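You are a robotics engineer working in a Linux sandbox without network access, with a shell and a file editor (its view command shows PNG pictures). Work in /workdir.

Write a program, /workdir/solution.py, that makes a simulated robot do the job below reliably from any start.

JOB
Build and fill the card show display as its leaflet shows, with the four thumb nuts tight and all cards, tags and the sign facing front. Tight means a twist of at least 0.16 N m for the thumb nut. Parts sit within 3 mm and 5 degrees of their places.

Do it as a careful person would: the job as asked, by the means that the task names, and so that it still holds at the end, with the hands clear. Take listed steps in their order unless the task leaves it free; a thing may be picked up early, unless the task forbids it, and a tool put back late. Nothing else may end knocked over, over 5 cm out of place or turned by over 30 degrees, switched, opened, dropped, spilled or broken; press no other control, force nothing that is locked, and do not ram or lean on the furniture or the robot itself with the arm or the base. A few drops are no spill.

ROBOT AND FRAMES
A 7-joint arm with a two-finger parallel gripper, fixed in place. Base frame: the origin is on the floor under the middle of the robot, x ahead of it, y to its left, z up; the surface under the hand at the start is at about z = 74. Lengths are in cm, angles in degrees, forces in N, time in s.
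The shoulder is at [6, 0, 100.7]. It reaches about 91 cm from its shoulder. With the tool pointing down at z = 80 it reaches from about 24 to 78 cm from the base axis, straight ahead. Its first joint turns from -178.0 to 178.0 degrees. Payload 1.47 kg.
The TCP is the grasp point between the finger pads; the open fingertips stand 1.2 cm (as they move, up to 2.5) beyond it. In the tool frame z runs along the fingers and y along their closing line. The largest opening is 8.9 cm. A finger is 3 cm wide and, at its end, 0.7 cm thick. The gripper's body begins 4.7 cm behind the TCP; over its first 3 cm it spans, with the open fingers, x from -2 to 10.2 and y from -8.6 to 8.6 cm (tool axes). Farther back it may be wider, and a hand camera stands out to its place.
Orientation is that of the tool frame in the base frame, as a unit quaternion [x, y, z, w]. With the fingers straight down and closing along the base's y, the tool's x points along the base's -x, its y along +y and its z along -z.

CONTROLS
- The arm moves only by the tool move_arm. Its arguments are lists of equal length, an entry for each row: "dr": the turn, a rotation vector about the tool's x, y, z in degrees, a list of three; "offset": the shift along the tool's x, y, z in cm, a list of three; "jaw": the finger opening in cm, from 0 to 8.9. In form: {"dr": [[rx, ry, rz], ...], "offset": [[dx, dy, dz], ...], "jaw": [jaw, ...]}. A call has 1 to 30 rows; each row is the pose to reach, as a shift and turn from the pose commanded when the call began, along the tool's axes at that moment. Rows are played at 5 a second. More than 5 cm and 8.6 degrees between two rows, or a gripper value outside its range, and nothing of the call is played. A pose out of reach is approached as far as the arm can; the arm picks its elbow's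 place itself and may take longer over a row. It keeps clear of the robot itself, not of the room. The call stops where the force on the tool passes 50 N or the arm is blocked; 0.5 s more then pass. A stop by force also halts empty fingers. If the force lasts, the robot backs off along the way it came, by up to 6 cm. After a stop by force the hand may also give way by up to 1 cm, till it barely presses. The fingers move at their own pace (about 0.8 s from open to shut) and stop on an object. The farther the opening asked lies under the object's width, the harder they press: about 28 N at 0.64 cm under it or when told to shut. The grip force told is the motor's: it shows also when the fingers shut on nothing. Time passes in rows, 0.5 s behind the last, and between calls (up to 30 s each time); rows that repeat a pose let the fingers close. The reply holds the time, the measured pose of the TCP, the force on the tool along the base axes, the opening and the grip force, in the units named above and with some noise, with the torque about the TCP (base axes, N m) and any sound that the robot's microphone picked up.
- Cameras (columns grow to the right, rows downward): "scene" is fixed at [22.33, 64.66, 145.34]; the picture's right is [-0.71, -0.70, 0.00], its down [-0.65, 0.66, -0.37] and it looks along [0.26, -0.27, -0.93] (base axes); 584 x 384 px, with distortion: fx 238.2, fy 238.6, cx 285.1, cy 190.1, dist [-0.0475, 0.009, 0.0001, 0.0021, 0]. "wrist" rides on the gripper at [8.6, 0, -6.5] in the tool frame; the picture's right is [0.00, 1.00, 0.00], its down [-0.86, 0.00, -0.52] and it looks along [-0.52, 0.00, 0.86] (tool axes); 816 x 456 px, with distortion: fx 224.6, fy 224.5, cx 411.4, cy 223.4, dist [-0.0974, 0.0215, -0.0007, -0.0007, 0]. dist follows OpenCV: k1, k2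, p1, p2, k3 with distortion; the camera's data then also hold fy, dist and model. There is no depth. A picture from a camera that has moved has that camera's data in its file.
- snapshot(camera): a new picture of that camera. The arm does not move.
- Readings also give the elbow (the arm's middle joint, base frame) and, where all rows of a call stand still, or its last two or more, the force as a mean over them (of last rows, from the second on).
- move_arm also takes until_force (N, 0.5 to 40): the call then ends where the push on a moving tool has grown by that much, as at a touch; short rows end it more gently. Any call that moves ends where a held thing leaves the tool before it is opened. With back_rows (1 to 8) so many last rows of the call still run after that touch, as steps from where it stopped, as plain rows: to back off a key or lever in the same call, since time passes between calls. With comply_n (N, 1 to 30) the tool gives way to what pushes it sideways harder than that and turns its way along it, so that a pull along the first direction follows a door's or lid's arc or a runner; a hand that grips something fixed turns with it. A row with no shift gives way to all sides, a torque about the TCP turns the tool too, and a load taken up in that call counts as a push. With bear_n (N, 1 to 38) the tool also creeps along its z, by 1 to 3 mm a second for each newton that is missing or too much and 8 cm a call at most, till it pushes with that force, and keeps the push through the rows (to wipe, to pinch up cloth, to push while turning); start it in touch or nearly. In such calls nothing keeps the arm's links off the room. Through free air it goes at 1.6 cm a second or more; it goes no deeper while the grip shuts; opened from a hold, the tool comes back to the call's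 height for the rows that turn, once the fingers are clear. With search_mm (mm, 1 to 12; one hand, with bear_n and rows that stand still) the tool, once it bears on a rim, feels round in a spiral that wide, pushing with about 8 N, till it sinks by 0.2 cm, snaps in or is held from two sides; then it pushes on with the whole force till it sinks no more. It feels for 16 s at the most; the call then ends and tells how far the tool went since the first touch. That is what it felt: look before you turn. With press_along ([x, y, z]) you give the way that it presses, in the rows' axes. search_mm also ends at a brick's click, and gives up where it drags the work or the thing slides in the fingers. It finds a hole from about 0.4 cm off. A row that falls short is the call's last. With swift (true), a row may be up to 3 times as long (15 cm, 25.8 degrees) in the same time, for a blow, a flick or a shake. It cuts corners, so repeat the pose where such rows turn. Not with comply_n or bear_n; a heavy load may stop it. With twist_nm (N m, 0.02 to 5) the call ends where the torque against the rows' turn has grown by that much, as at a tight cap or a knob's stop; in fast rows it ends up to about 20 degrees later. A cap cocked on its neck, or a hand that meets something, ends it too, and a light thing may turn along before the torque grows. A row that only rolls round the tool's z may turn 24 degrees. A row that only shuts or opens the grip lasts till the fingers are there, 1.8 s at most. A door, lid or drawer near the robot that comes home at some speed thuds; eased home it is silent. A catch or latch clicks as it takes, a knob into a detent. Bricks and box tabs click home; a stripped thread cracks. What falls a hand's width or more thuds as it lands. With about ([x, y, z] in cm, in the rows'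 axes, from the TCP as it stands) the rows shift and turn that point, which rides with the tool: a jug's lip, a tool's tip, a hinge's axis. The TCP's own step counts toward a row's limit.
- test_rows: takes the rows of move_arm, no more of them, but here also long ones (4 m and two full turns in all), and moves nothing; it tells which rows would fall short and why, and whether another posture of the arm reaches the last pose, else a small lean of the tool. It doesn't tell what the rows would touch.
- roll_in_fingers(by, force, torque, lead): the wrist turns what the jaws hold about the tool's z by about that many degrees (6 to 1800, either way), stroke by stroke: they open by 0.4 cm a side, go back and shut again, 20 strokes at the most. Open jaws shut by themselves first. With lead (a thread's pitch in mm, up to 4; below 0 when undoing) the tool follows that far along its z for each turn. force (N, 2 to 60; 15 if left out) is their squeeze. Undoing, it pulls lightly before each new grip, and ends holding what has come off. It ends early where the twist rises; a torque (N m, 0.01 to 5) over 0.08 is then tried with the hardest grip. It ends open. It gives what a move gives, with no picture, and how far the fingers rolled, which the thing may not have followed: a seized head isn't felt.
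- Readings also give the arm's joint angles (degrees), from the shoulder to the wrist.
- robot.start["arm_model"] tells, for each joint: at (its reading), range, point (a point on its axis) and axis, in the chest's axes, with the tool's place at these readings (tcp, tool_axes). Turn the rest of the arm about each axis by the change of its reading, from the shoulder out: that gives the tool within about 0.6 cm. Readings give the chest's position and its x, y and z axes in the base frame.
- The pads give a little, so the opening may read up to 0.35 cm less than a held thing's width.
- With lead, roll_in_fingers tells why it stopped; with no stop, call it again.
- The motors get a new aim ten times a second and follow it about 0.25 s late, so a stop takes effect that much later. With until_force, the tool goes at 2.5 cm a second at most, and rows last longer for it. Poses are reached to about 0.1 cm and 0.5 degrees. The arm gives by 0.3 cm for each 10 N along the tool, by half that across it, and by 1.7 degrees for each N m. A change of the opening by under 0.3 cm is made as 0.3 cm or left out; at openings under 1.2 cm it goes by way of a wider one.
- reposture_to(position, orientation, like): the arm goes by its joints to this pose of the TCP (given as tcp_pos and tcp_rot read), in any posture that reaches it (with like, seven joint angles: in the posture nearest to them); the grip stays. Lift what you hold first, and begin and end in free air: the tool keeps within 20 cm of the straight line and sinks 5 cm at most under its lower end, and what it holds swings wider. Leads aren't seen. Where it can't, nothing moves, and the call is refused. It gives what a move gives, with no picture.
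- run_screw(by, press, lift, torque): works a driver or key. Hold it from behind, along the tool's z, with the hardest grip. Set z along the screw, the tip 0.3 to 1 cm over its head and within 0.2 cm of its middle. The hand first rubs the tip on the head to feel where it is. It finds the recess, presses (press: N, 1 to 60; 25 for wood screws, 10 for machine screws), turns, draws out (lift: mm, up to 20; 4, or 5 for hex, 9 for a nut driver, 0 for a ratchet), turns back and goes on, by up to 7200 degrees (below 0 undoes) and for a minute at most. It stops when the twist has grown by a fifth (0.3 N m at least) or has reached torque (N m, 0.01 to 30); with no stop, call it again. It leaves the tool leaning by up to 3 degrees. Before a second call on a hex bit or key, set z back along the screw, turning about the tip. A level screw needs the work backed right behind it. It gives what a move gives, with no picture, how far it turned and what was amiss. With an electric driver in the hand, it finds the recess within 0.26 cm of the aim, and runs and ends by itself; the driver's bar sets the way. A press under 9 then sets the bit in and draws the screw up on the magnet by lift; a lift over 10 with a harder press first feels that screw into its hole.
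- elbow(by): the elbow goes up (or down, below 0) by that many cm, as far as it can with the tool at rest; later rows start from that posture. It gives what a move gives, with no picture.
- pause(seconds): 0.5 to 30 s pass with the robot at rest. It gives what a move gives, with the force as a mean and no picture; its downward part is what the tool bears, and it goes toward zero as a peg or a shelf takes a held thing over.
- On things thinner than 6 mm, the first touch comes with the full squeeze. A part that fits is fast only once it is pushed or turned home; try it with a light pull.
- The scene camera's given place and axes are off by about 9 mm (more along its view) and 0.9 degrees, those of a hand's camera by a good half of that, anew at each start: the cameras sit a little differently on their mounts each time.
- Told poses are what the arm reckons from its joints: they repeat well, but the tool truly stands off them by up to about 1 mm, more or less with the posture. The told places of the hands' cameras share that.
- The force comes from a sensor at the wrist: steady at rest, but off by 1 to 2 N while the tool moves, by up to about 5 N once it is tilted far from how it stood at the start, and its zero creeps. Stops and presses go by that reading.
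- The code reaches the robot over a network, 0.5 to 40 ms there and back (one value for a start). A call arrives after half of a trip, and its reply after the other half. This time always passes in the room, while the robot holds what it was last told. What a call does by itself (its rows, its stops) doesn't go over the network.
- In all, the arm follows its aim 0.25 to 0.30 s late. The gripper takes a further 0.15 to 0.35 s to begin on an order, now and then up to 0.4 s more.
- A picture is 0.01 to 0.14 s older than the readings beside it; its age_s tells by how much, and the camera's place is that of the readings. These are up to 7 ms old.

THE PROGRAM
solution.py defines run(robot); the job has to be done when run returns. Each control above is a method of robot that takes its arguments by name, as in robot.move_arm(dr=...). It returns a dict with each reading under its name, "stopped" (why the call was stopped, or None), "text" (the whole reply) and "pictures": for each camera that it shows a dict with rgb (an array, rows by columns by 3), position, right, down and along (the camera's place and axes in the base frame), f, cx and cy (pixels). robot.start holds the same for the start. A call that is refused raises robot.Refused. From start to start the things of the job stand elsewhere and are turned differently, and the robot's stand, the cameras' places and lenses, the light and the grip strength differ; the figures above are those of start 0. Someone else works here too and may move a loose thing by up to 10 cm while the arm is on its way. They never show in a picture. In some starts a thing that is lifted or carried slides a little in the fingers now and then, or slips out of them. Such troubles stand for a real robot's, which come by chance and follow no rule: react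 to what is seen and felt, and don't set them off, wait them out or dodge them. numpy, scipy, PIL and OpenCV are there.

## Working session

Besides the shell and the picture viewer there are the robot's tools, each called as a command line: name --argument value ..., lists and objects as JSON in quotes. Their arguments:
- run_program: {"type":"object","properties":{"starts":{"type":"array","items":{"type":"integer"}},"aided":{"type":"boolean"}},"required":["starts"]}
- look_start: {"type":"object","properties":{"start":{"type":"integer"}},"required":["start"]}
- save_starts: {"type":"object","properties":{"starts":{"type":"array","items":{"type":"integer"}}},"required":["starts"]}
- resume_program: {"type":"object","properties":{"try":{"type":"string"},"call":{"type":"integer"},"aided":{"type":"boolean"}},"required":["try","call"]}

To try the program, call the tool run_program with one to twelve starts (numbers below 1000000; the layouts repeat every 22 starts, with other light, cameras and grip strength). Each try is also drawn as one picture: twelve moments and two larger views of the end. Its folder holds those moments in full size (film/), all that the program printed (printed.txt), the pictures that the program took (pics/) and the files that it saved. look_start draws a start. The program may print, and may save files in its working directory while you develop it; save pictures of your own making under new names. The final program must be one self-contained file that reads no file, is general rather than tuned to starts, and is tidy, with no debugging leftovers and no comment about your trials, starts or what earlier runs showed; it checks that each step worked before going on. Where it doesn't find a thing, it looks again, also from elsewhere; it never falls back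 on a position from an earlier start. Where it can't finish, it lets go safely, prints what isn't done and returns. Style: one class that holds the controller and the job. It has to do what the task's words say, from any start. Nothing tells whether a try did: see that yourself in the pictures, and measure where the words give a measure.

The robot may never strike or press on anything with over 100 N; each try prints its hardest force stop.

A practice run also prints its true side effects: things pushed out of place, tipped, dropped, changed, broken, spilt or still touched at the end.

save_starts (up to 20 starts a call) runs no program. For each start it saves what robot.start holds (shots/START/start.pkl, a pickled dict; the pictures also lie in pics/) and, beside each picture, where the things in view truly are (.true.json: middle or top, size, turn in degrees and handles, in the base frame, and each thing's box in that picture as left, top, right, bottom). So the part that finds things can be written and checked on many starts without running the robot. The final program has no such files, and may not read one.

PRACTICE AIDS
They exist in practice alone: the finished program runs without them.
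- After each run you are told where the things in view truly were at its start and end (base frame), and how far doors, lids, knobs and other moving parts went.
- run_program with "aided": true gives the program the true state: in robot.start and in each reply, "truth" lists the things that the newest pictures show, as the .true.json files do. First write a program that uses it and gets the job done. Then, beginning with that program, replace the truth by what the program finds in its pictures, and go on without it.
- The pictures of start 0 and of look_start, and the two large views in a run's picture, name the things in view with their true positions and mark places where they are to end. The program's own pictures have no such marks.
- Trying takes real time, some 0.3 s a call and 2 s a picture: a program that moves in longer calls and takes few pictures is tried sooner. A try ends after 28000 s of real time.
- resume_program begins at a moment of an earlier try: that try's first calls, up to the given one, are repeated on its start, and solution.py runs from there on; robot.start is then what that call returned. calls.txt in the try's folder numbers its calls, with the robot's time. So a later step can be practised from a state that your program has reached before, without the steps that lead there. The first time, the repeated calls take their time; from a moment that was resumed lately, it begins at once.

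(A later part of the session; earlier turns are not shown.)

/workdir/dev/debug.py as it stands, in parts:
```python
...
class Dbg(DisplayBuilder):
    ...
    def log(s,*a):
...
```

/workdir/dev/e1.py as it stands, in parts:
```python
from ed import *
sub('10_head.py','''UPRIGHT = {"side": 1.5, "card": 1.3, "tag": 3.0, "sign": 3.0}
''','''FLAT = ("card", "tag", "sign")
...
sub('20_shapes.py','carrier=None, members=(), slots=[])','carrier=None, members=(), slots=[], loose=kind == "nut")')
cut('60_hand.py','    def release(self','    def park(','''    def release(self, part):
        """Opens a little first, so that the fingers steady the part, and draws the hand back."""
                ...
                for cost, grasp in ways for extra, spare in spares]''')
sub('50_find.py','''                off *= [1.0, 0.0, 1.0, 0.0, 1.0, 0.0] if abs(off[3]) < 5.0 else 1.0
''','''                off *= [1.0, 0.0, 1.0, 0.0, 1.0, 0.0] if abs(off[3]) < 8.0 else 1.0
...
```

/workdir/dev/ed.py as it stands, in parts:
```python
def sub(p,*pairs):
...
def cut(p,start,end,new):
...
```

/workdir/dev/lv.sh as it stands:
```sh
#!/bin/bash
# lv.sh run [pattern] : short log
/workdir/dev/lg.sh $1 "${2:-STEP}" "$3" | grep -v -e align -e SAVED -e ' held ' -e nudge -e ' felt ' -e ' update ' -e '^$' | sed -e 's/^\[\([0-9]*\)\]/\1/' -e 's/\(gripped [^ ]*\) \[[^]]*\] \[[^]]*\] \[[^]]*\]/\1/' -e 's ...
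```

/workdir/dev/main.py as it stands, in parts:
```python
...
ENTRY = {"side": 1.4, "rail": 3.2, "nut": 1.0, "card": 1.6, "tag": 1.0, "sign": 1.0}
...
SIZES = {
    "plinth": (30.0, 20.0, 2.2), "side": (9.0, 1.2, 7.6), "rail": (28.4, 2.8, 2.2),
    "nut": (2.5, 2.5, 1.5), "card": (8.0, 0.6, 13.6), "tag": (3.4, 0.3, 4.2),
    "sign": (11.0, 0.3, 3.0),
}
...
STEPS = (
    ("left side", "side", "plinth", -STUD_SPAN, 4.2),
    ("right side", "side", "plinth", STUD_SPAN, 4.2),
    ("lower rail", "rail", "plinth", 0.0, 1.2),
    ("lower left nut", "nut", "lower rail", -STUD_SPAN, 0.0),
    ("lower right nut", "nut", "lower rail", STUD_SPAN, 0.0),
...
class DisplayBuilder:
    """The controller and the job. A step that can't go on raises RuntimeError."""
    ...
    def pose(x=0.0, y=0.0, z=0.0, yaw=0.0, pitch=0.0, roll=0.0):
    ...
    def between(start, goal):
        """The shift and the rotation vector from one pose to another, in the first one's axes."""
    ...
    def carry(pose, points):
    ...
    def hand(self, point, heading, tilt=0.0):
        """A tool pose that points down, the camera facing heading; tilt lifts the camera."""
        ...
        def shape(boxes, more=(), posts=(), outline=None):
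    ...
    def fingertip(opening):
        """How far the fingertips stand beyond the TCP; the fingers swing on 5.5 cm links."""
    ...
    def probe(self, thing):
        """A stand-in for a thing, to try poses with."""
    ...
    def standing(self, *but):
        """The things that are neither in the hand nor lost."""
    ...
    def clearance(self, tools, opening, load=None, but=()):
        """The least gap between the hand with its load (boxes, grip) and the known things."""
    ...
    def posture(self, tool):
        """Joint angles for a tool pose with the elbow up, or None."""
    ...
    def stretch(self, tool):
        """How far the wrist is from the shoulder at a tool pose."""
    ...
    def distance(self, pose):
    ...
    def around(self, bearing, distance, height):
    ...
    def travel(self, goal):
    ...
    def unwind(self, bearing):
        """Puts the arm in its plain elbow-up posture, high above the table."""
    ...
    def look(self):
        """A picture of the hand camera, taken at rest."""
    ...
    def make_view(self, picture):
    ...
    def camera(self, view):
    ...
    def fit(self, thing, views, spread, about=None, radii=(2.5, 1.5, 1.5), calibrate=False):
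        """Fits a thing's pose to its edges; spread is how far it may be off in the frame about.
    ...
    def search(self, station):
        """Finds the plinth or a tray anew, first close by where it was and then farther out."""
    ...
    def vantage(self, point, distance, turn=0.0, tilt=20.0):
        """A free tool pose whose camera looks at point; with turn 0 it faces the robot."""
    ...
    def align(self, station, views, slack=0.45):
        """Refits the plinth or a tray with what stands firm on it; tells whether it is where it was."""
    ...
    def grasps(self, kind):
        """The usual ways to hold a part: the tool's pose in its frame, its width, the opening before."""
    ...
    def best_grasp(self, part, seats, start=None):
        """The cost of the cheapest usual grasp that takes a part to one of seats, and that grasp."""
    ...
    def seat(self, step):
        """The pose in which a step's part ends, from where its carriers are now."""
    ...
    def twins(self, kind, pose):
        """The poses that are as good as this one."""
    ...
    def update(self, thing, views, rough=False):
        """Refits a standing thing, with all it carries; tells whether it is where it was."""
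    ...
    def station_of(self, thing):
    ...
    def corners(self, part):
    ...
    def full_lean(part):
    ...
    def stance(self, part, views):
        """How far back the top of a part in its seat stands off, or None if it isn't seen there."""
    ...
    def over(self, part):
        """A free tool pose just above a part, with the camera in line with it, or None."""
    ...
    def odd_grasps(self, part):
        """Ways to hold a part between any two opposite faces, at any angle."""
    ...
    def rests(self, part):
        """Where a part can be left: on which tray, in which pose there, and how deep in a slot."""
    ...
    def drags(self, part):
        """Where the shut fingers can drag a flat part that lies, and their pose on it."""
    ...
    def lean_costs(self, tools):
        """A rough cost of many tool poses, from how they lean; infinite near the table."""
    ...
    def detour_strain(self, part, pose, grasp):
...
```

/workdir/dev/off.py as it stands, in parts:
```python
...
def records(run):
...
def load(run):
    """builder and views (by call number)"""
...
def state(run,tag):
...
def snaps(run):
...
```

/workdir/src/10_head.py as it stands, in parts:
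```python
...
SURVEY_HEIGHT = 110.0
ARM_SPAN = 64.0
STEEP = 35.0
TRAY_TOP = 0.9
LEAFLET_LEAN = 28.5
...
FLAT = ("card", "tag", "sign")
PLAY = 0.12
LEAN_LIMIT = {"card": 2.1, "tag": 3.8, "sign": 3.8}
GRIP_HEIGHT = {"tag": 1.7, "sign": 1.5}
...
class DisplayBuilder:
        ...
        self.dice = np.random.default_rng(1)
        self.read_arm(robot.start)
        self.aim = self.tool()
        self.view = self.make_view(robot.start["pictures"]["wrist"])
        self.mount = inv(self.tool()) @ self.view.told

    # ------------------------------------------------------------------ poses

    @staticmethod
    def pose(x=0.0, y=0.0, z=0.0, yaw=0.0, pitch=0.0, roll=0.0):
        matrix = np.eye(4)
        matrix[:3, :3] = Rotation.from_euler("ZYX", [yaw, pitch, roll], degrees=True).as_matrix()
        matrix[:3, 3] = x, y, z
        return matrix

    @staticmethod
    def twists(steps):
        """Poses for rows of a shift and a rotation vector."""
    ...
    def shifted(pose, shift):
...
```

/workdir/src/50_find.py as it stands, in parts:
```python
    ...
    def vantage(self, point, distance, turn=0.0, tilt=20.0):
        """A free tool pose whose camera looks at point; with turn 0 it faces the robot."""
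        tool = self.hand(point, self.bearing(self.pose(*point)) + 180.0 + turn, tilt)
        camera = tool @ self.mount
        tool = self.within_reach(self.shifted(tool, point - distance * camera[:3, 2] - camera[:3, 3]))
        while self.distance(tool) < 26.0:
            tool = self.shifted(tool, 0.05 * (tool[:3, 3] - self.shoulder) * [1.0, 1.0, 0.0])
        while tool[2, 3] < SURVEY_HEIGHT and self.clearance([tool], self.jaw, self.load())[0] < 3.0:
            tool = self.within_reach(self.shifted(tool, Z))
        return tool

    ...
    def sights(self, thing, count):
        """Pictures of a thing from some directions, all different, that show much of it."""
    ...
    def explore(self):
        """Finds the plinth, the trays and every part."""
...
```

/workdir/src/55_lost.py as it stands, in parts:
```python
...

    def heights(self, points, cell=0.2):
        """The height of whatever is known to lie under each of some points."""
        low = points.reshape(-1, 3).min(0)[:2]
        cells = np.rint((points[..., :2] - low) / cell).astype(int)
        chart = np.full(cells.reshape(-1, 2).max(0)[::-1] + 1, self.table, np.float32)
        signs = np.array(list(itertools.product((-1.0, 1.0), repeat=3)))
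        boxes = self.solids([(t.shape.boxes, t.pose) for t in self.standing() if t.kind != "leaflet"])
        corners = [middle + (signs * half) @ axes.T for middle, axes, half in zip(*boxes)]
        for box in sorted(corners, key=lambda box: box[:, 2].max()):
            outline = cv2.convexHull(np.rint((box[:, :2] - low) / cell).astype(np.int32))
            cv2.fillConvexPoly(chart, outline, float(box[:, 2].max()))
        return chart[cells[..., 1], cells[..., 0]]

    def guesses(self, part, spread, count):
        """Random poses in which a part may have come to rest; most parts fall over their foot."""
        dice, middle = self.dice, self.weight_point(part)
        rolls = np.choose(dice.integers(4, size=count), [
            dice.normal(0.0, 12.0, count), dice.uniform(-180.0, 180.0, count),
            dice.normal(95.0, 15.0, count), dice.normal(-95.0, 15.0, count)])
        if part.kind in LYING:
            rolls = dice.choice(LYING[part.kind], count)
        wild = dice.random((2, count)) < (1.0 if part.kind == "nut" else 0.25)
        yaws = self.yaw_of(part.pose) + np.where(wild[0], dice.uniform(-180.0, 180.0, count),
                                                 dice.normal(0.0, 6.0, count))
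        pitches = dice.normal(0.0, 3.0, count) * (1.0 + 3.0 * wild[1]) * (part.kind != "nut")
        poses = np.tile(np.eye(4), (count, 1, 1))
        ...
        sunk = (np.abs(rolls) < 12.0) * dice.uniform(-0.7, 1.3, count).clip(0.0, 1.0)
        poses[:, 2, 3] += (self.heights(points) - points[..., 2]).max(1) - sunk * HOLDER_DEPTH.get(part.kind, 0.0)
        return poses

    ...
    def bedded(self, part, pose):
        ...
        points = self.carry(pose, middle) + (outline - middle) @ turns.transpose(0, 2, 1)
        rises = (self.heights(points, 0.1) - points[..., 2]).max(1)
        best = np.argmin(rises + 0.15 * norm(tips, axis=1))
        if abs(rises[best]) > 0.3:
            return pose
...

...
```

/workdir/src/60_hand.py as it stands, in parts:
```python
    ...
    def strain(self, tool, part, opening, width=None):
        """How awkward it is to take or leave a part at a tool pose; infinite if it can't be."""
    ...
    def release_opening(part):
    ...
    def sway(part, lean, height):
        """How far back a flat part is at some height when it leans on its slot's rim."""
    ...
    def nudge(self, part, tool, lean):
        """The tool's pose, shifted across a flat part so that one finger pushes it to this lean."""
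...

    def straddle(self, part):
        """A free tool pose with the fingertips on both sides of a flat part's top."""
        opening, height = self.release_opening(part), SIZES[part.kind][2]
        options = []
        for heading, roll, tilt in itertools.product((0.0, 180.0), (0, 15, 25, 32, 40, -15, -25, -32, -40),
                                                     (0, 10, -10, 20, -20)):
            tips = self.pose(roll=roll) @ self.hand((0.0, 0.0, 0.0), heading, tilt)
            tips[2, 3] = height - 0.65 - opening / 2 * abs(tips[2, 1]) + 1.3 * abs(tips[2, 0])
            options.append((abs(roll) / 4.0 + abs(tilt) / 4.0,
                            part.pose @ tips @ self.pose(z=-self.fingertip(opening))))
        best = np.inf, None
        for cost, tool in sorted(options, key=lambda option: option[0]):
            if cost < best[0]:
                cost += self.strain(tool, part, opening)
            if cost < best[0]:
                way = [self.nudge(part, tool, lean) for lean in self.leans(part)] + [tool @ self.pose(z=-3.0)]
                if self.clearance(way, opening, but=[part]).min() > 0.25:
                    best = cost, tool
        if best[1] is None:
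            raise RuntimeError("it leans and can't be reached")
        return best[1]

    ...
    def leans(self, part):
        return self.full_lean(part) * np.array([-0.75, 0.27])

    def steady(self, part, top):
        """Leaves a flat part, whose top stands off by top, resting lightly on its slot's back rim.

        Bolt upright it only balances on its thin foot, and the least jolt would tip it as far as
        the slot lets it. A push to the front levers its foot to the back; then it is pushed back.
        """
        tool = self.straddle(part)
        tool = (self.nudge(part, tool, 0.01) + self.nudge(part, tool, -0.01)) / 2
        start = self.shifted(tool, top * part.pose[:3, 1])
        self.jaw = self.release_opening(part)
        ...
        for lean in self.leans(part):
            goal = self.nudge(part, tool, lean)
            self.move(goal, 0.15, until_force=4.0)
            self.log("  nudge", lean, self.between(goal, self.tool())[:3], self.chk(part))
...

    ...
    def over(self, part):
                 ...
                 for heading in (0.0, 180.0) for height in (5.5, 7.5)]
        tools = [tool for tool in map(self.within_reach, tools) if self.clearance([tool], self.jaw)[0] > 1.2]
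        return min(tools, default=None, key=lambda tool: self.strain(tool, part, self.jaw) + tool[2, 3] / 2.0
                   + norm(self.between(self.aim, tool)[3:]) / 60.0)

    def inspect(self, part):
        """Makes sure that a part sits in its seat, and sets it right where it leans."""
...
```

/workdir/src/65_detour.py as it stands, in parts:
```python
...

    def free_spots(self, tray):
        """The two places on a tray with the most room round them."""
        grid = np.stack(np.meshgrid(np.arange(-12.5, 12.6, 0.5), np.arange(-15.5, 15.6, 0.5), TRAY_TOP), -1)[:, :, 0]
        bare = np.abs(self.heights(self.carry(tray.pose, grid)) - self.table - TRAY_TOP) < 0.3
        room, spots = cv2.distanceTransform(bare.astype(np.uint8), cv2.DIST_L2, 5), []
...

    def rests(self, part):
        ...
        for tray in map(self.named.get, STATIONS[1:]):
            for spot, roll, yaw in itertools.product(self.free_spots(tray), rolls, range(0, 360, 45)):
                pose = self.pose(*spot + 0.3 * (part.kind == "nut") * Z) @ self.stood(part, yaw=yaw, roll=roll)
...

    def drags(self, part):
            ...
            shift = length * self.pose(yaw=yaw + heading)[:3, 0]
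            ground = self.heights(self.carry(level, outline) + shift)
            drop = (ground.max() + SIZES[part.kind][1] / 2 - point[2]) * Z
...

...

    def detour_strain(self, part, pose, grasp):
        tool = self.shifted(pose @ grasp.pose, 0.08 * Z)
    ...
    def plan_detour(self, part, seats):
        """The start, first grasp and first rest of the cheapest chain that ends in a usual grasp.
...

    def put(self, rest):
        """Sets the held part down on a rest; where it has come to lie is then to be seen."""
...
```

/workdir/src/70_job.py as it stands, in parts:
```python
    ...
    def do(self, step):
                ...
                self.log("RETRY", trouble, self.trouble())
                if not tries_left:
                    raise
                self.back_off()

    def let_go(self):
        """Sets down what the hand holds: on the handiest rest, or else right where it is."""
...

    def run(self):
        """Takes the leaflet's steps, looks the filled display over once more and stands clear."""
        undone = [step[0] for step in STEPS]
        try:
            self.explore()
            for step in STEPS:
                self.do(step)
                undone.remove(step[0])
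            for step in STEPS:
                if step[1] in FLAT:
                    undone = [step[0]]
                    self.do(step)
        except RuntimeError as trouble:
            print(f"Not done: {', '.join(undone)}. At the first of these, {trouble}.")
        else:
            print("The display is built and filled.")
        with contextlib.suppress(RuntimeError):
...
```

```bash
cd /workdir/dev; cat > st1.py <<'E'
from off import *
import re
DisplayBuilder.log=lambda s,*a: None
out=[]
for run in ('018_start111','024_start114','024_start115','024_start116','024_start117'):
    L=[l for l in open(f'/workdir/runs/{run}/log.txt') if ' stance ' in l and ('tag' in l or 'sign' in l)]
    T={int(re.match(r'\[(\d+)\]',l)[1]):l for l in L}
    for b,v in snaps(run):
        l=T.get(int(round(b.now['clock'])))
        if not l: continue
        m=re.search(r'stance (.*?) ([\d.]+) (-?[\d.]+) T:.* tilt (\d+)',l)
        if not m: continue
        import copy
        out.append((run,m[1],float(m[3]),int(m[4]),v.n,copy.deepcopy({k:x for k,x in b.__dict__.items() if k not in('robot','now','view','chk')}),{k:x for k,x in vars(v).items() if k not in('r',)}))
pickle.dump(out,open('/tmp/stance.pkl','wb')); print(len(out))
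E
python3 st1.py
cat > st2.py <<'E'
from off import *
DisplayBuilder.log=lambda s,*a: None
def cases():
    for run,name,top,tilt,n,d,v in pickle.load(open('/tmp/stance.pkl','rb')):
        b=DisplayBuilder.__new__(DisplayBuilder); b.__dict__.update(d); b.chk=lambda *a:''
        yield run,name,top,tilt,n,b,SimpleNamespace(**v)
if __name__=='__main__':
  rows=[]
  for run,name,top,tilt,n,b,v in cases():
    part=b.named[name]; views=[v]
    b.align(b.station_of(part), views, 0.3)
    step=[s for s in STEPS if s[0]==name][0]; seat=b.seat(step)
    pivot,found=part.pose@b.pose(z=ENTRY[part.kind]/2),[]
    for lean in np.linspace(-1,1,13):
        p=b.probe(part); p.pose=pivot@b.pose(roll=lean*b.full_lean(part))@inv(pivot)@part.pose
        s=b.fit(p,views,(0.1,0.1,0.15,3.0,0.3,0.5),pivot)
        found.append((s,b.between(seat,p.pose@b.pose(z=SIZES[part.kind][2]))[1],-b.between(seat,p.pose)[3],b.between(seat,p.pose@b.pose(z=1))[1]))
    f=max(found); eye=b.carry(inv(seat),b.camera(v)[:3,3])
    rows.append((name[-4:],tilt,'%s %3d top %5.2f adj %5.2f | s %.2f top %5.2f lean %5.1f rim %5.2f eye %s'%(run[-3:],n,top,b.between(seat,part.pose)[1],*f,np.round(eye,0))))
  for r in sorted(rows): print(*r)
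E
python3 st2.py
```

```text
67
 tag 0 111 1006 top  0.21 adj -0.01 | s 0.80 top  0.20 lean   3.1 rim  0.03 eye [-8.  0. 24.]
 tag 0 111 1009 top  0.44 adj  0.00 | s 0.05 top  0.43 lean   6.7 rim  0.05 eye [-8.  0. 24.]
 tag 0 111 1015 top -0.07 adj  0.00 | s 1.00 top -0.04 lean  -0.5 rim -0.01 eye [-3.  1. 29.]
 tag 0 111 507 top  0.14 adj  0.00 | s 1.00 top  0.14 lean   2.0 rim  0.03 eye [-8.  0. 17.]
 tag 0 111 560 top  0.02 adj -0.01 | s 0.86 top  0.01 lean  -1.0 rim  0.07 eye [-8.  0. 17.]
 tag 0 111 596 top  0.05 adj -0.00 | s 0.91 top  0.05 lean   0.6 rim  0.02 eye [ 8. -0. 16.]
 tag 0 111 978 top  0.41 adj -0.00 | s 0.70 top  0.41 lean   5.8 rim  0.08 eye [-8.  0. 24.]
 tag 0 111 994 top  0.30 adj -0.00 | s 0.91 top  0.32 lean   2.9 rim  0.16 eye [-8.  0. 24.]
 tag 0 114 394 top  0.05 adj  0.05 | s 1.00 top  0.09 lean   1.0 rim  0.04 eye [ 9.  0. 16.]
 tag 0 114 404 top -0.04 adj  0.05 | s 0.91 top  0.01 lean   0.9 rim -0.04 eye [-9. -0. 16.]
 tag 0 114 434 top -0.01 adj  0.00 | s 0.86 top -0.07 lean  -0.8 rim -0.03 eye [ 9.  0. 16.]
 tag 0 114 444 top  0.00 adj -0.00 | s 0.73 top -0.16 lean  -2.7 rim -0.01 eye [-9. -0. 16.]
 tag 0 114 473 top -0.04 adj  0.00 | s 0.82 top -0.03 lean  -0.3 rim -0.01 eye [ 9.  0. 16.]
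 tag 0 114 483 top  0.03 adj  0.00 | s 0.95 top  0.03 lean  -0.4 rim  0.05 eye [-9. -0. 16.]
 tag 0 114 853 top -0.08 adj  0.05 | s 0.88 top  0.04 lean   1.3 rim -0.03 eye [ 7. -8. 27.]
 tag 0 114 864 top  0.07 adj  0.00 | s 0.79 top  0.13 lean   2.3 rim  0.00 eye [ 6. -8. 26.]
 tag 0 114 875 top  0.02 adj  0.00 | s 0.84 top  0.07 lean   2.4 rim -0.06 eye [ -0. -10.  26.]
 tag 0 115 439 top  0.08 adj  0.01 | s 0.96 top  0.08 lean   1.7 rim -0.02 eye [-8.  0. 16.]
 tag 0 115 469 top  0.01 adj  0.00 | s 0.95 top  0.00 lean  -0.4 rim  0.02 eye [ 8. -0. 16.]
 tag 0 115 479 top  0.02 adj  0.00 | s 1.00 top  0.02 lean   1.1 rim -0.05 eye [-8.  0. 16.]
 tag 0 115 830 top -0.01 adj  0.00 | s 0.93 top -0.04 lean  -0.9 rim  0.01 eye [-6. -7. 26.]
 tag 0 115 840 top -0.01 adj  0.01 | s 0.90 top -0.03 lean  -0.3 rim -0.01 eye [-5.  8. 25.]
 tag 0 115 850 top -0.08 adj -0.00 | s 0.95 top -0.07 lean  -0.7 rim -0.03 eye [-0.  9. 25.]
 tag 0 116 382 top  0.03 adj -0.00 | s 0.80 top  0.02 lean   1.1 rim -0.04 eye [ 9.  0. 17.]
 tag 0 116 421 top  0.02 adj -0.00 | s 0.91 top  0.01 lean  -0.1 rim  0.01 eye [ 9.  0. 17.]
 tag 0 116 882 top  0.03 adj -0.00 | s 0.94 top  0.12 lean   2.7 rim -0.03 eye [ -5. -10.  26.]
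 tag 0 117 331 top -0.04 adj  0.00 | s 0.97 top -0.04 lean  -0.6 rim -0.01 eye [ 9. -1. 17.]
 tag 0 117 373 top -0.07 adj -0.00 | s 0.88 top -0.03 lean  -0.2 rim -0.02 eye [ 9. -1. 17.]
 tag 0 117 383 top  0.08 adj -0.00 | s 0.95 top  0.07 lean   1.6 rim -0.02 eye [-9.  1. 17.]
 tag 0 117 417 top -0.05 adj  0.00 | s 0.86 top -0.07 lean  -1.7 rim  0.02 eye [ 9. -1. 17.]
 tag 0 117 427 top -0.03 adj  0.00 | s 0.91 top  0.02 lean   0.7 rim -0.02 eye [-9.  1. 17.]
 tag 0 117 833 top  0.01 adj -0.00 | s 0.89 top  0.03 lean   1.0 rim -0.02 eye [ 9. -5. 27.]
 tag 0 117 843 top  0.02 adj  0.00 | s 0.67 top  0.35 lean   5.9 rim  0.02 eye [ 8. -5. 26.]
 tag 0 117 853 top -0.02 adj  0.00 | s 0.74 top  0.05 lean   0.8 rim  0.00 eye [ -1. -10.  26.]
 tag 1 116 343 top -0.07 adj  0.00 | s 0.91 top -0.07 lean   0.1 rim -0.07 eye [ 9.  0. 17.]
 tag 2 111 479 top  0.02 adj  0.00 | s 0.66 top -0.01 lean   0.2 rim -0.02 eye [ 8. -0. 16.]
 tag 2 111 550 top -0.12 adj -0.01 | s 1.00 top -0.13 lean  -2.4 rim  0.00 eye [ 8. -0. 16.]
 tag 2 115 382 top -0.10 adj  0.00 | s 0.96 top -0.10 lean  -1.9 rim  0.01 eye [ 8. -0. 16.]
 tag 2 115 392 top  0.24 adj -0.00 | s 1.00 top  0.24 lean   2.6 rim  0.09 eye [-8.  0. 16.]
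 tag 3 111 498 top  0.29 adj  0.00 | s 0.87 top  0.29 lean   3.2 rim  0.11 eye [-8.  0. 16.]
 tag 3 111 606 top  0.23 adj -0.00 | s 0.84 top  0.22 lean   2.5 rim  0.08 eye [-8.  0. 16.]
 tag 3 116 392 top -0.12 adj -0.00 | s 0.95 top -0.15 lean  -1.8 rim -0.05 eye [-9. -0. 17.]
 tag 3 117 341 top  0.18 adj  0.00 | s 1.00 top  0.18 lean   2.8 rim  0.03 eye [-9.  1. 17.]
 tag 4 111 987 top  0.31 adj -0.00 | s 0.82 top  0.31 lean   2.9 rim  0.14 eye [-8.  0. 25.]
 tag 4 116 353 top  0.25 adj  0.00 | s 0.84 top  0.26 lean   4.4 rim  0.01 eye [-9.  0. 17.]
 tag 4 116 431 top -0.08 adj -0.00 | s 0.82 top -0.09 lean  -1.3 rim -0.02 eye [-9. -0. 17.]
 tag 4 116 872 top  0.24 adj -0.00 | s 1.00 top  0.23 lean   3.9 rim  0.01 eye [ -1. -10.  26.]
 tag 4 116 893 top  0.22 adj -0.00 | s 1.00 top  0.26 lean   4.4 rim  0.01 eye [ -3. -10.  26.]
 tag 6 111 1003 top  0.26 adj -0.00 | s 1.00 top  0.26 lean   2.7 rim  0.11 eye [-8.  0. 24.]
 tag 6 111 489 top -0.28 adj  0.00 | s 0.86 top -0.28 lean  -4.5 rim -0.03 eye [-8.  0. 16.]
 tag 6 115 420 top -0.38 adj  0.01 | s 0.95 top -0.38 lean  -6.4 rim -0.02 eye [ 8. -0. 16.]
 tag 6 115 430 top -0.37 adj  0.01 | s 0.91 top -0.37 lean  -6.5 rim -0.01 eye [-8.  0. 16.]
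sign 0 111 651 top  0.06 adj  0.00 | s 0.94 top  0.05 lean   1.7 rim -0.01 eye [ 8. -0. 15.]
sign 0 114 512 top -0.04 adj  0.00 | s 0.96 top -0.04 lean  -1.6 rim  0.02 eye [-9. -0. 15.]
sign 0 114 521 top  0.04 adj -0.00 | s 1.00 top  0.03 lean  -0.2 rim  0.04 eye [-9. -0. 15.]
sign 0 114 885 top  0.02 adj  0.00 | s 1.00 top  0.04 lean   3.0 rim -0.07 eye [ -2. -10.  25.]
sign 0 116 465 top  0.01 adj  0.00 | s 1.00 top  0.00 lean   2.2 rim -0.07 eye [ 9.  0. 15.]
sign 0 117 458 top  0.03 adj  0.00 | s 0.97 top  0.04 lean  -0.0 rim  0.04 eye [ 9. -1. 16.]
sign 0 117 468 top  0.03 adj  0.00 | s 1.00 top  0.04 lean   0.8 rim  0.01 eye [-9.  0. 16.]
sign 0 117 862 top  0.01 adj  0.00 | s 1.00 top  0.09 lean   2.7 rim  0.00 eye [10.  0. 26.]
sign 2 115 526 top  0.16 adj  0.00 | s 0.91 top  0.16 lean   2.9 rim  0.06 eye [-8.  0. 15.]
sign 3 111 1018 top -0.19 adj -0.00 | s 1.00 top -0.20 lean  -4.3 rim -0.05 eye [-8.  0. 22.]
sign 3 111 661 top  0.18 adj -0.00 | s 0.98 top  0.18 lean   4.5 rim  0.02 eye [-8.  0. 15.]
sign 4 116 903 top  0.14 adj  0.00 | s 0.86 top  0.11 lean   2.4 rim  0.02 eye [-10.   3.  26.]
sign 5 116 484 top  0.17 adj -0.00 | s 0.90 top  0.17 lean   4.4 rim  0.02 eye [-9. -0. 15.]
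sign 6 115 516 top  0.03 adj  0.00 | s 0.89 top -0.24 lean  -2.6 rim -0.15 eye [ 8. -0. 15.]
sign 6 116 475 top  0.23 adj -0.00 | s 0.88 top  0.22 lean   5.1 rim  0.05 eye [-9. -0. 15.]
```

```bash
cd /workdir/dev; grep -A25 FAIL ../runs/024_start115/log.txt | grep -e 'line' | cut -c1-100; cat > /tmp/a.py <<'E'
import sys; sys.path.insert(0,'/workdir/dev')
from off import *
b=state('024_start115','retry1'); p=b.named['sign']; print(b.over(p), b.jaw)
b.view=b.make_view(records('024_start115')[0]['pictures']['wrist'])
point=b.carry(p.pose,p.shape.boxes.mean((0,1)))
for turn,tilt in itertools.product(range(-135,136,15),(0.,25.)):
    t=b.vantage(point,18.5,turn,tilt); a=b.posture(t)
    if a is None or abs(turn)%45==0: print(turn,tilt,t[:3,3],round(b.distance(t),1),a)
E
python3 /tmp/a.py
```

```text
  File "solution.py", line 2070, in run
  File "solution.py", line 1949, in do
  File "solution.py", line 1930, in attempt
  File "solution.py", line 1707, in inspect
  File "solution.py", line 955, in sights
  File "solution.py", line 601, in travel
  File "solution.py", line 563, in routeTraceback (most recent call last):
  File "/tmp/a.py", line 3, in <module>
    b=state('024_start115','retry1'); p=b.named['sign']; print(b.over(p), b.jaw)
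  File "/workdir/dev/off.py", line 60, in state
    n=int(re.search(r'SAVED %s call (\d+)'%tag,open(f'/workdir/runs/{run}/log.txt').read()).group(1))
          ^^^^^^^^^^^^^^^^^^^^^^^^^^^^^^^^^^^^^^^^^^^^^^^^^^^^^^^^^^^^^^^^^^^^^^^^^^^^^^^^^^^^^^^
AttributeError: 'NoneType' object has no attribute 'group'
```

```bash
cd /workdir/dev; sed -i "s/'retry1'/'retry3'/" /tmp/a.py; grep SAVED ../runs/024_start115/log.txt | tail -9 | head -2; ls ../runs/024_start115 | grep retry | head -1; sed -i "s/'retry3'/'$(ls ../runs/024_start115 | grep retry | sort -V| head -1 | sed 's/state_//;s/.pkl//')'/" /tmp/a.py; python3 /tmp/a.py
```

```text
[2055] SAVED purple_card call 817
[2124] SAVED retry3 call 856
state_retry10.pkl
None 1.8
-135 0.0 [25.25 26.93 93.9 ] 33.1 [ 54.45 -25.63  -0.   146.32   0.    59.32 133.9 ]
-135 25.0 [24.51 30.9  94.42] 36.0 [ 67.69  -2.77   0.01 123.11 -13.41  81.3  151.74]
-90 0.0 [25.85 27.3  93.9 ] 33.7 [ 53.97 -24.21  -0.   145.22   0.    58.99  88.43]
-90 25.0 [22.52 29.58 94.42] 33.9 [ 75.56 -18.09   0.04 140.35 -25.19  68.83 121.56]
-45 0.0 [26.02 27.98 93.9 ] 34.4 [ 54.42 -22.79  -0.   144.09   0.    58.7   43.87]
-45 25.0 [22.05 27.24 94.42] 31.6 [ 72.04 -40.25   0.07 160.15 -28.42  51.21  77.87]
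-15 25.0 [22.76 25.8  85.42] 30.7 None
0 0.0 [25.65 28.59 93.9 ] 34.7 [ 55.5  -22.18  -0.   143.6    0.    58.58  -0.05]
0 25.0 [23.37 25.26 85.42] 30.6 None
15 25.0 [24.09 24.89 85.42] 30.8 None
45 0.0 [24.96 28.76 93.9 ] 34.4 [ 56.61 -22.7   -0.   144.02   0.    58.68 -43.94]
45 25.0 [25.7  24.78 94.42] 31.6 [ 38.99 -40.1   -0.07 160.05  28.45  51.19 -77.97]
90 0.0 [24.36 28.39 93.9 ] 33.8 [ 57.12 -24.07  -0.   145.12   0.    58.96 -88.43]
90 25.0 [27.69 26.1  94.42] 33.9 [  35.58  -17.98   -0.04  140.24   25.2    68.81 -121.54]
135 0.0 [24.19 27.7  93.9 ] 33.1 [  56.72  -25.54   -0.    146.25    0.     59.29 -133.83]
135 25.0 [28.16 28.44 94.42] 36.0 [  43.47   -2.71   -0.01  123.05   13.43   81.29 -151.67]
```

```bash
cd /workdir/dev; cat ed.py; cat > /tmp/a.py <<'E'
import sys; sys.path.insert(0,'/workdir/dev')
from off import *
b=state('024_start115','retry3')
for d in range(26,44,2):
    t=b.hand(b.around(50,d,86),230,25); print(d,round(b.stretch(t),1),b.posture(t))
print([ (m) for m in records('024_start115')[0]['arm_model']['range']])
E
python3 /tmp/a.py
```

```text
def sub(p,*pairs):
    p='/workdir/src/'+p if '/' not in p else p
    s=open(p).read()
    for a,b in zip(pairs[::2],pairs[1::2]):
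        assert a in s,(p,a)
        s=s.replace(a,b)
    open(p,'w').write(s)
def cut(p,start,end,new):
    p='/workdir/src/'+p if '/' not in p else p
    s=open(p).read(); a=s.index(start); b=s.index(end,a+1) if end else len(s)
    open(p,'w').write(s[:a]+new+s[b:])
26 9.8 None
28 11.6 None
30 13.4 None
32 15.3 None
34 17.3 [ 49.99 -27.82  -0.   173.51   0.02   9.32  -0.03]
36 19.2 [ 49.99 -22.46  -0.   169.78   0.03   7.69  -0.03]
38 21.2 [ 49.99 -17.72  -0.   166.02   0.02   6.71  -0.02]
40 23.1 [ 49.99 -13.43  -0.   162.23   0.02   6.22  -0.02]
42 25.1 [ 49.99  -9.49  -0.   158.39   0.02   6.1   -0.02]
[[-175.0, 175.0], [-116.0, 118.0], [-175.0, 175.0], [-3.0, 181.0], [-175.0, 175.0], [-95.0, 178.0], [-175.0, 175.0]]
```

```bash
cd /workdir/dev; cat > /tmp/e.py <<'E'
import sys; sys.path.insert(0,'/workdir/dev')
from ed import *
sub('50_find.py','''        while self.distance(tool) < 26.0:
''','''        while self.distance(tool) < 26.0 or self.stretch(tool) < ARM_FOLD:
''')
sub('10_head.py','ARM_SPAN = 64.0\n','ARM_SPAN = 64.0\nARM_FOLD = 24.0\n',
 'LEAN_LIMIT = {"card": 2.1, "tag": 3.8, "sign": 3.8}','LEAN_LIMIT = {"card": 2.1, "tag": 2.6, "sign": 1.7}\nRESTING_LEAN = 1.1')
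cut('60_hand.py','    def straddle(self, part):','    @staticmethod\n    def full_lean','''    def straddle(self, part):
        """A free tool pose with the fingertips on both sides of a flat part's top, or None."""
        opening, height = self.release_opening(part), SIZES[part.kind][2]
        options = []
        for heading, roll, tilt in itertools.product((0.0, 180.0), (0, 15, 25, 32, 40, -15, -25, -32, -40),
                                                     (0, 10, -10, 20, -20)):
            tips = self.pose(roll=roll) @ self.hand((0.0, 0.0, 0.0), heading, tilt)
            tips[2, 3] = height - 0.65 - opening / 2 * abs(tips[2, 1]) + 1.3 * abs(tips[2, 0])
            options.append((abs(roll) / 4.0 + abs(tilt) / 4.0,
                            part.pose @ tips @ self.pose(z=-self.fingertip(opening))))
        best = np.inf, None
        for cost, tool in sorted(options, key=lambda option: option[0]):
            if cost < best[0]:
                cost += self.strain(tool, part, opening)
            if cost < best[0]:
                way = [self.nudge(part, tool, lean) for lean in self.leans(part)] + [tool @ self.pose(z=-3.0)]
                if self.clearance(way, opening, but=[part]).min() > 0.25:
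                    best = cost, tool
        return best[1]

''')
sub('60_hand.py','''        return self.full_lean(part) * np.array([-0.75, 0.27])
''','''        return -0.75 * self.full_lean(part), RESTING_LEAN
''','''    def steady(self, part, top):''','''    def steady(self, part, tool, top, trim):''',
'''        the slot lets it. A push to the front levers its foot to the back; then it is pushed back.
        """
        tool = self.straddle(part)
        tool = (self.nudge(part, tool, 0.01) + self.nudge(part, tool, -0.01)) / 2
''','''        the slot lets it. A push to the front levers its foot to the back; then it is pushed back,
        farther by trim.
        """
        tool = (self.nudge(part, tool, 0.01) + self.nudge(part, tool, -0.01)) / 2
''','''            goal = self.nudge(part, tool, lean)
''','''            goal = self.shifted(self.nudge(part, tool, lean), (lean > 0.0) * trim * part.pose[:3, 1])
''','''        tools = [tool for tool in map(self.within_reach, tools) if self.clearance([tool], self.jaw)[0] > 1.2]
''','''        tools = [tool for tool in map(self.within_reach, tools)
                 if self.clearance([tool], self.jaw)[0] > 1.2 and self.stretch(tool) > ARM_FOLD]
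''')
cut('60_hand.py','    def inspect(self, part):',None,'''    def examine(self, part):
        """The stance of a part in its seat. From above alone, a thin top's two edges look alike."""
        tool, views, top = self.over(part), [], None
        if tool is not None:
            self.travel(tool)
            views.append(self.look())
        if views and part.kind not in ("tag", "sign"):
            top = self.stance(part, views)
        if top is None:
            top = self.stance(part, views + self.sights(part, 3 - len(views)))
        if top is None:
            self.lost = self.named.pop(part.name)
            raise RuntimeError("it isn't seen in its place")
        return top

    def inspect(self, part):
        """Makes sure that a part sits in its seat, and sets it right; one that still leans stays loose."""
        top, trim = self.examine(part), 0.0
        if part.kind not in FLAT:
            return
        limit = self.sway(part, LEAN_LIMIT[part.kind], SIZES[part.kind][2])
        for _ in range(8):
            tool = self.straddle(part) if part.loose or abs(top) > limit else None
            if tool is None:
                break
            self.steady(part, tool, top, trim)
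            top, part.loose = self.examine(part), False
            trim = np.clip(trim - 0.04 * np.sign(top), -0.15, 0.15)
        part.loose = abs(top) > limit
''')
cut('70_job.py','    def run(self):',None,'''    def run(self):
        """Takes the leaflet's steps, looks the filled display over once more and stands clear."""
        try:
            self.explore()
            for step in STEPS + tuple(step for step in STEPS if step[1] in FLAT):
                self.do(step)
        except RuntimeError as trouble:
            print(f"Stopped: {trouble}.")
        undone = [name for name, *_ in STEPS if name not in self.named or self.named[name].loose]
        print(f"Not done: {', '.join(undone)}." if undone else "The display is built and filled.")
        with contextlib.suppress(RuntimeError):
            if self.held is not None:
                self.let_go()
        with contextlib.suppress(RuntimeError):
            self.unwind(25.0)
''')
sub('70_job.py','''                if not tries_left:
                    raise
''','''                if not tries_left:
                    raise RuntimeError(f"at the {step[0]}, {trouble}") from trouble
''')
E
python3 /tmp/e.py; W=130 ./lv.sh 023_start108 "STEP sign" | head -40; ls ../runs/023_start108
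```

```text
2214 STEP sign
2214 pick None [. -. 3.95] [-. . 1.] .3 1.9
2227 gripped .29 [72.5 47.4 -5. 77.7 4.9 55. 111.5]
2230 lifted .29 T:0.0 .2 -.0 tilt 0
2234 RETRY TOSSED [('display sign', [28.0, 59.5, 75.6], -46.0, 113)]
2235 LOST sign [29.21 60.73 76.46]
2248 likeliest 1.68/0.95/105 1.64/0.90/78 1.60/0.94/60 1.60/0.94/60 1.60/0.93/60
2277 likeliest 1.60/0.91/61 1.60/0.89/110 1.60/0.91/115 1.58/0.86/67 1.58/0.91/118
2277 print [1.7 .03 .08 1.84]
2277 found .905 115 T:0.0 -.1 -.1 tilt 113 !!
2277 RETRY it can't be grasped where it is [('display sign', [28.0, 59.5, 75.6], -46.0, 113)]
2288 RETRY it can't be grasped where it is [('display sign', [28.0, 59.5, 75.6], -46.0, 113)]
2296 RETRY it can't be grasped where it is [('display sign', [28.0, 59.5, 75.6], -46.0, 113)]
2303 RETRY it can't be grasped where it is [('display sign', [28.0, 59.5, 75.6], -46.0, 113)]
2311 RETRY it can't be grasped where it is [('display sign', [28.0, 59.5, 75.6], -46.0, 113)]
2318 RETRY it can't be grasped where it is [('display sign', [28.0, 59.5, 75.6], -46.0, 113)]
2326 RETRY it can't be grasped where it is [('display sign', [28.0, 59.5, 75.6], -46.0, 113)]
2326 FAIL Traceback (most recent call last):
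RuntimeError: it can't be grasped where it is
calls.log
calls.txt
film
film.png
log.txt
pics
printed.txt
rec.pkl
solution.py
state_found10.pkl
state_found12.pkl
state_found14.pkl
state_found16.pkl
state_found18.pkl
state_found2.pkl
state_found4.pkl
state_found6.pkl
state_found8.pkl
state_pink_tag.pkl
state_put11.pkl
state_put15.pkl
state_put3.pkl
state_put5.pkl
state_put9.pkl
state_retry1.pkl
state_retry13.pkl
state_retry17.pkl
state_retry19.pkl
state_retry20.pkl
state_retry21.pkl
state_retry22.pkl
state_retry23.pkl
state_retry24.pkl
state_retry25.pkl
state_retry7.pkl
state_teal_tag.pkl
state_white_tag.pkl
```

```bash
cd /workdir/dev; cat > t8.py <<'E'
from off import *
b=state('023_start108','found18'); part=[t for t in b.things if t.kind=='sign'][0]; tray=b.named['card tray']
print(b.between(tray.pose,part.pose), b.carry(inv(tray.pose)@part.pose,b.corners(part)))
D=b.drags(part)
for d in D: print(round(d.cost,1),d.shift@tray.pose[:3,:3])
G=b.grasps('sign')+b.odd_grasps(part); R=b.rests(part); print(len(G),len(R))
seats=b.twins('sign',b.seat(STEPS[11]))
def feas(pose):
    c=b.lean_costs(pose@np.array([g.pose for g in G])); I=np.nonzero(np.isfinite(c))[0]
    return {i for i in I if np.isfinite(b.detour_strain(part,pose,G[i]))},len(I)
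F=[feas(d.pose) for d in D[:8] if np.isfinite(d.cost)]
FR=[feas(r.tray.pose@r.pose) for r in R if r.depth]
print([(len(f),n) for f,n in F]); print([(len(f),n) for f,n in FR])
print([[len(f&g) for g,_ in FR] for f,_ in F])
print([round(b.best_grasp(part,seats,r.tray.pose@r.pose)[0],1) for r in R if r.depth])
E
time python3 t8.py
```

```text
[  5.59   7.76   2.35 115.52  -0.22  -0.02] [[ 0.09  7.78  2.34]
 [ 0.08  5.07  1.05]
 [11.09  7.75  2.36]
 [11.08  5.04  1.06]]
5528 46
[]
[(157, 1496), (157, 1496), (985, 2106), (899, 2106), (789, 2106), (985, 2106), (899, 2106), (789, 2106), (985, 2106), (899, 2106), (789, 2106), (985, 2106), (899, 2106), (789, 2106)]
[]
[np.float64(0.6), np.float64(3.0), inf, inf, inf, inf, inf, inf, inf, inf, inf, inf, inf, inf]
real	0m49.324s
user	0m49.386s
sys	0m0.102s
```

```bash
cd /workdir/dev; cat > /tmp/e.py <<'E'
import sys; sys.path.insert(0,'/workdir/dev')
from ed import *
sub('55_lost.py','''    def heights(self, points, cell=0.2):
        """The height of whatever is known to lie under each of some points."""''','''    def heights(self, points, part, cell=0.2):
        """The height of whatever, other than a part, is known to lie under each of some points."""''',
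'for t in self.standing() if t.kind != "leaflet"])','for t in self.standing(part) if t.kind != "leaflet"])',
'(self.heights(points) - points','(self.heights(points, part) - points','self.heights(points, 0.1)','self.heights(points, part, 0.1)')
sub('65_detour.py','def free_spots(self, tray):','def free_spots(self, tray, part):','self.heights(self.carry(tray.pose, grid))','self.heights(self.carry(tray.pose, grid), part)',
'self.free_spots(tray)','self.free_spots(tray, part)','self.heights(self.carry(level, outline) + shift)','self.heights(self.carry(level, outline) + shift, part)',
'The two places on a tray with the most room round them.','The two places on a tray with the most room for a part.')
E
python3 /tmp/e.py; cat >> t8.py <<'E'
t=time.time(); s,g,r=b.plan_detour(part,seats); print(time.time()-t, s.shift if s.tool is not None else None, g.width, r.depth)
E
time python3 t8.py
```

```text
[  5.59   7.76   2.35 115.52  -0.22  -0.02] [[ 0.09  7.78  2.34]
 [ 0.08  5.07  1.05]
 [11.09  7.75  2.36]
 [11.08  5.04  1.06]]
26.2 [-0.71 -0.71 -0.  ]
26.2 [-1.06 -1.06 -0.  ]
26.2 [-0. -1. -0.]
25.3 [-0.  -1.5 -0. ]
25.3 [-0.01 -2.   -0.  ]
25.5 [-0.01 -2.5  -0.  ]
26.2 [ 0.71 -0.71  0.  ]
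26.2 [ 1.06 -1.06  0.  ]
25.2 [ 1.41 -1.42  0.  ]
25.2 [ 1.76 -1.77  0.  ]
25.4 [ 2.47 -2.48  0.  ]
5528 50
[(0, 440), (0, 440), (0, 440), (0, 440), (34, 440), (7, 440), (0, 440), (0, 440)]
[(157, 1496), (157, 1496), (985, 2106), (899, 2106), (789, 2106), (985, 2106), (899, 2106), (789, 2106), (985, 2106), (899, 2106), (789, 2106), (985, 2106), (899, 2106), (789, 2106)]
[[0, 0, 0, 0, 0, 0, 0, 0, 0, 0, 0, 0, 0, 0], [0, 0, 0, 0, 0, 0, 0, 0, 0, 0, 0, 0, 0, 0], [0, 0, 0, 0, 0, 0, 0, 0, 0, 0, 0, 0, 0, 0], [0, 0, 0, 0, 0, 0, 0, 0, 0, 0, 0, 0, 0, 0], [0, 0, 0, 0, 0, 0, 0, 0, 0, 0, 0, 4, 4, 1], [0, 0, 0, 0, 0, 0, 0, 0, 0, 0, 0, 0, 0, 0], [0, 0, 0, 0, 0, 0, 0, 0, 0, 0, 0, 0, 0, 0], [0, 0, 0, 0, 0, 0, 0, 0, 0, 0, 0, 0, 0, 0]]
[np.float64(0.6), np.float64(3.0), inf, inf, inf, inf, inf, inf, inf, inf, inf, inf, inf, inf]Traceback (most recent call last):
  File "/workdir/dev/t8.py", line 16, in <module>
    t=time.time(); s,g,r=b.plan_detour(part,seats); print(time.time()-t, s.shift if s.tool is not None else None, g.width, r.depth)
                         ~~~~~~~~~~~~~^^^^^^^^^^^^
  File "/workdir/dev/main.py", line 1876, in plan_detour
    raise RuntimeError("it can't be grasped where it is")
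RuntimeError: it can't be grasped where it is

real	1m11.454s
user	1m11.425s
sys	0m0.180s
```

```bash
cd /workdir/dev; cat > /tmp/e.py <<'E'
import sys; sys.path.insert(0,'/workdir/dev')
from ed import *
cut('65_detour.py','    def detour_strain(','    def put(','''    def has_room(self, part, pose, grasp):
        """Whether the open hand gets to a part at some pose, and away again."""
        tools = [self.shifted(pose @ grasp.pose, 0.08 * Z) @ self.pose(z=-back) for back in (0.0, 3.0, 7.0)]
        return (self.clearance(tools, grasp.opening, but=[part]) > (0.1, 0.3, 0.3)).all()

    def detour_strain(self, part, pose, grasp):
        if not self.has_room(part, pose, grasp):
            return np.inf
        return self.strain(self.shifted(pose @ grasp.pose, 0.08 * Z), part, grasp.opening, grasp.width)

    @staticmethod
    def cheapest_chain(costs, fees, finish):
        """Pairs of place and grasp, taking and leaving in turn, from a start to a rest with a finish.

        The first rows of costs are the rests, one for each finish; the others are the starts.
        """
        rests, arrivals, value = len(finish), [], finish
        for _ in range(3):
            arrivals.append(costs[:rests] + value[:, None])
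            departures = (costs + arrivals[-1].min(0) + fees).min(1)
            value = np.minimum(finish, departures[:rests])
        place, chain = rests + departures[rests:].argmin(), []
        for arrival in arrivals[::-1] if np.isfinite(departures[place]) else ():
            onward = costs[place] + arrival.min(0) + fees
            if chain and finish[place] <= onward.min():
                break
            chain += [(place, onward.argmin()), (arrival[:, onward.argmin()].argmin(), onward.argmin())]
            place = chain[-1][0]
        return chain

    def plan_detour(self, part, seats):
        """The start, first grasp and first rest of the cheapest chain that ends in a usual grasp.

        Strains are worked out only for the chain that looks best, till one holds up.
        """
        grasps, rests = self.grasps(part.kind) + self.odd_grasps(part), self.rests(part)
        starts = [SimpleNamespace(cost=0.0, pose=pose, tool=None) for pose in self.twins(part.kind, part.pose)[::3]]
        starts += self.drags(part)
        poses = np.array([rest.tray.pose @ rest.pose for rest in rests] + [start.pose for start in starts])
        costs = self.lean_costs(poses[:, None] @ np.array([grasp.pose for grasp in grasps])) + 2.0
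        costs[len(rests):] += [[start.cost] for start in starts]
        fees = np.array([grasp.cost for grasp in grasps]) + 10.0 + self.dice.random(len(grasps))
        finish = np.array([self.best_grasp(part, seats, pose)[0] for pose in poses[:len(rests)]])
        checked, letdowns = set(), np.zeros(len(poses))
        while rests and (chain := self.cheapest_chain(costs, fees, finish)):
            if checked.issuperset(chain):
                self.log("  plan", len(checked), *["%d:%.1f+%.0f w%.1f l%d" % (p, costs[p, g], fees[g], grasps[g].width, np.degrees(np.arcsin((poses[p] @ grasps[g].pose)[2, 0]))) for p, g in chain], finish[chain[-1][0]])
                return starts[chain[0][0] - len(rests)], grasps[chain[0][1]], rests[chain[1][0]]
            for place, grasp in set(chain) - checked:
                checked.add((place, grasp))
                costs[place, grasp] += self.detour_strain(part, poses[place], grasps[grasp]) - 2.0
                letdowns[place] += np.isinf(costs[place, grasp])
                if np.isinf(costs[place, grasp]) and letdowns[place] == 20:
                    for other in np.flatnonzero(np.isfinite(costs[place])):
                        if not self.has_room(part, poses[place], grasps[other]):
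                            costs[place, other] = np.inf
        raise RuntimeError("it can't be grasped where it is")

''')
E
python3 /tmp/e.py; cat > t8.py <<'E'
from off import *
b=state('023_start108','found18'); part=[t for t in b.things if t.kind=='sign'][0]; tray=b.named['card tray']
seats=b.twins('sign',b.seat(STEPS[11]))
t=time.time(); s,g,r=b.plan_detour(part,seats); print(time.time()-t, s.shift if s.tool is not None else None, g.width, r.depth)
E
time python3 -m cProfile -s cumtime t8.py | head -30 | cut -c1-130
```

```text
         35405558 function calls (35363441 primitive calls) in 41.095 seconds

   Ordered by: cumulative time

   ncalls  tottime  percall  cumtime  percall filename:lineno(function)
    511/1    0.004    0.000   41.096   41.096 {built-in method builtins.exec}
        1    0.000    0.000   41.096   41.096 t8.py:1(<module>)
        1    0.092    0.092   40.586   40.586 main.py:1866(plan_detour)
    31495    0.449    0.000   36.739    0.001 main.py:1836(has_room)
    31955    0.128    0.000   34.802    0.001 main.py:373(clearance)
    44071    7.432    0.000   33.716    0.001 main.py:354(gaps)
    88184    3.040    0.000   15.336    0.000 main.py:347(solids)
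  1349060   11.579    0.000   11.579    0.000 {method 'reduce' of 'numpy.ufunc' objects}
   215143    0.103    0.000    6.123    0.000 {method 'sum' of 'numpy.ndarray' objects}
   215143    0.061    0.000    6.020    0.000 _methods.py:49(_sum)
   765488    0.298    0.000    4.445    0.000 {method 'mean' of 'numpy.ndarray' objects}
   219300    0.093    0.000    4.193    0.000 {method 'max' of 'numpy.ndarray' objects}
   765488    1.816    0.000    4.147    0.000 _methods.py:117(_mean)
   219300    0.053    0.000    4.101    0.000 _methods.py:41(_amax)
   762221    1.610    0.000    3.356    0.000 _shape_base_impl.py:1211(tile)
   880785    2.458    0.000    2.458    0.000 main.py:147(carry)
1475315/1451291    0.757    0.000    2.406    0.000 {built-in method builtins.all}
        1    0.256    0.256    2.366    2.366 main.py:1732(odd_grasps)
   136986    1.615    0.000    2.310    0.000 main.py:125(pose)
   265577    0.766    0.000    2.157    0.000 shape_base.py:220(vstack)
    32059    0.145    0.000    1.651    0.000 main.py:368(world)
   265577    0.819    0.000    1.298    0.000 shape_base.py:80(atleast_2d)
       71    0.003    0.000    1.284    0.018 __init__.py:1(<module>)
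    18524    0.014    0.000    1.214    0.000 main.py:1755(<genexpr>)
      543    0.001    0.000    1.016    0.002 main.py:1841(detour_strain)
real	0m41.367s
user	0m41.324s
sys	0m0.147s
```

```bash
cd /workdir/dev; cat > t8.py <<'E'
from off import *
b=state('023_start108','found18'); part=[t for t in b.things if t.kind=='sign'][0]; tray=b.named['card tray']
seats=b.twins('sign',b.seat(STEPS[11]))
G=b.grasps('sign')+b.odd_grasps(part); R=b.rests(part)
def feas(pose):
    c=b.lean_costs(pose@np.array([g.pose for g in G])); I=np.nonzero(np.isfinite(c))[0]
    return {i for i in I if np.isfinite(b.detour_strain(part,pose,G[i]))}
F=[feas(r.tray.pose@r.pose) for r in R[:6]]
for r,f in zip(R,F): print(np.round((r.pose)[:3,:].T.ravel()[[0,1,2,6,7,8,9,10,11]],1),len(f),[len(f&g) for g in F])
def desc(I,pose):
    import collections
    print(collections.Counter((round(G[i].width,1),int(round(np.degrees(np.arcsin((pose@G[i].pose)[2,0])))),int(round(np.degrees(np.arcsin((pose@G[i].pose)[2,1]))))) for i in I))
for r,f in list(zip(R,F))[:3]: desc(f,r.tray.pose@r.pose)
E
time python3 t8.py
```

```text
[1.  0.  0.  0.  0.  1.  5.6 8.5 0.9] 157 [157, 16, 0, 0, 0, 0]
[-1.   0.   0.   0.   0.   1.   5.6  8.5  0.9] 157 [16, 157, 0, 0, 0, 0]
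[  0.    0.   -1.    1.    0.    0.    4.3 -11.5   6.4] 985 [0, 0, 985, 897, 789, 702]
[ 0.   0.  -1.   1.   0.   0.   4.3 -5.5  6.4] 899 [0, 0, 897, 899, 789, 643]
[ 0.   0.  -1.   1.   0.   0.   4.3  0.5  6.4] 789 [0, 0, 789, 789, 789, 572]
[ -0.    0.   -1.   -1.    0.    0.    7.3 -11.5   6.4] 985 [0, 0, 702, 643, 572, 985]
Counter({(np.float64(0.3), 0, 0): 50, (np.float64(0.3), 15, 0): 39, (0.3, 30, 0): 25, (np.float64(0.3), -15, 0): 20, (np.float64(0.3), 45, 0): 14, (np.float64(0.3), -30, 0): 3, (0.3, 20, 0): 2, (0.3, -10, 0): 2, (0.3, 10, 0): 2})
Counter({(0.3, 0, 0): 50, (np.float64(0.3), 15, 0): 39, (0.3, 30, 0): 25, (np.float64(0.3), -15, 0): 20, (np.float64(0.3), 45, 0): 14, (np.float64(0.3), -30, 0): 3, (0.3, 10, 0): 2, (0.3, -10, 0): 2, (0.3, 20, 0): 2})
Counter({(np.float64(0.3), 15, 0): 112, (np.float64(0.3), 30, 0): 104, (np.float64(0.3), 0, 0): 98, (np.float64(0.3), 45, 0): 76, (np.float64(0.3), -15, 0): 67, (np.float64(3.0), -30, 0): 64, (np.float64(3.0), 45, 0): 64, (np.float64(3.0), -45, 0): 58, (np.float64(3.0), 30, 0): 56, (np.float64(3.0), -15, 0): 50, (np.float64(3.0), 15, 0): 44, (np.float64(3.0), 0, 0): 44, (np.float64(0.3), 60, 0): 35, (np.float64(3.0), 60, 0): 31, (np.float64(0.3), -30, 0): 27, (np.float64(3.0), -60, 0): 24, (np.float64(3.0), -75, 0): 11, (np.float64(3.0), 75, 0): 9, (np.float64(0.3), 75, 0): 7, (np.float64(0.3), -45, 0): 4})
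real	0m22.750s
user	0m22.815s
sys	0m0.094s
```

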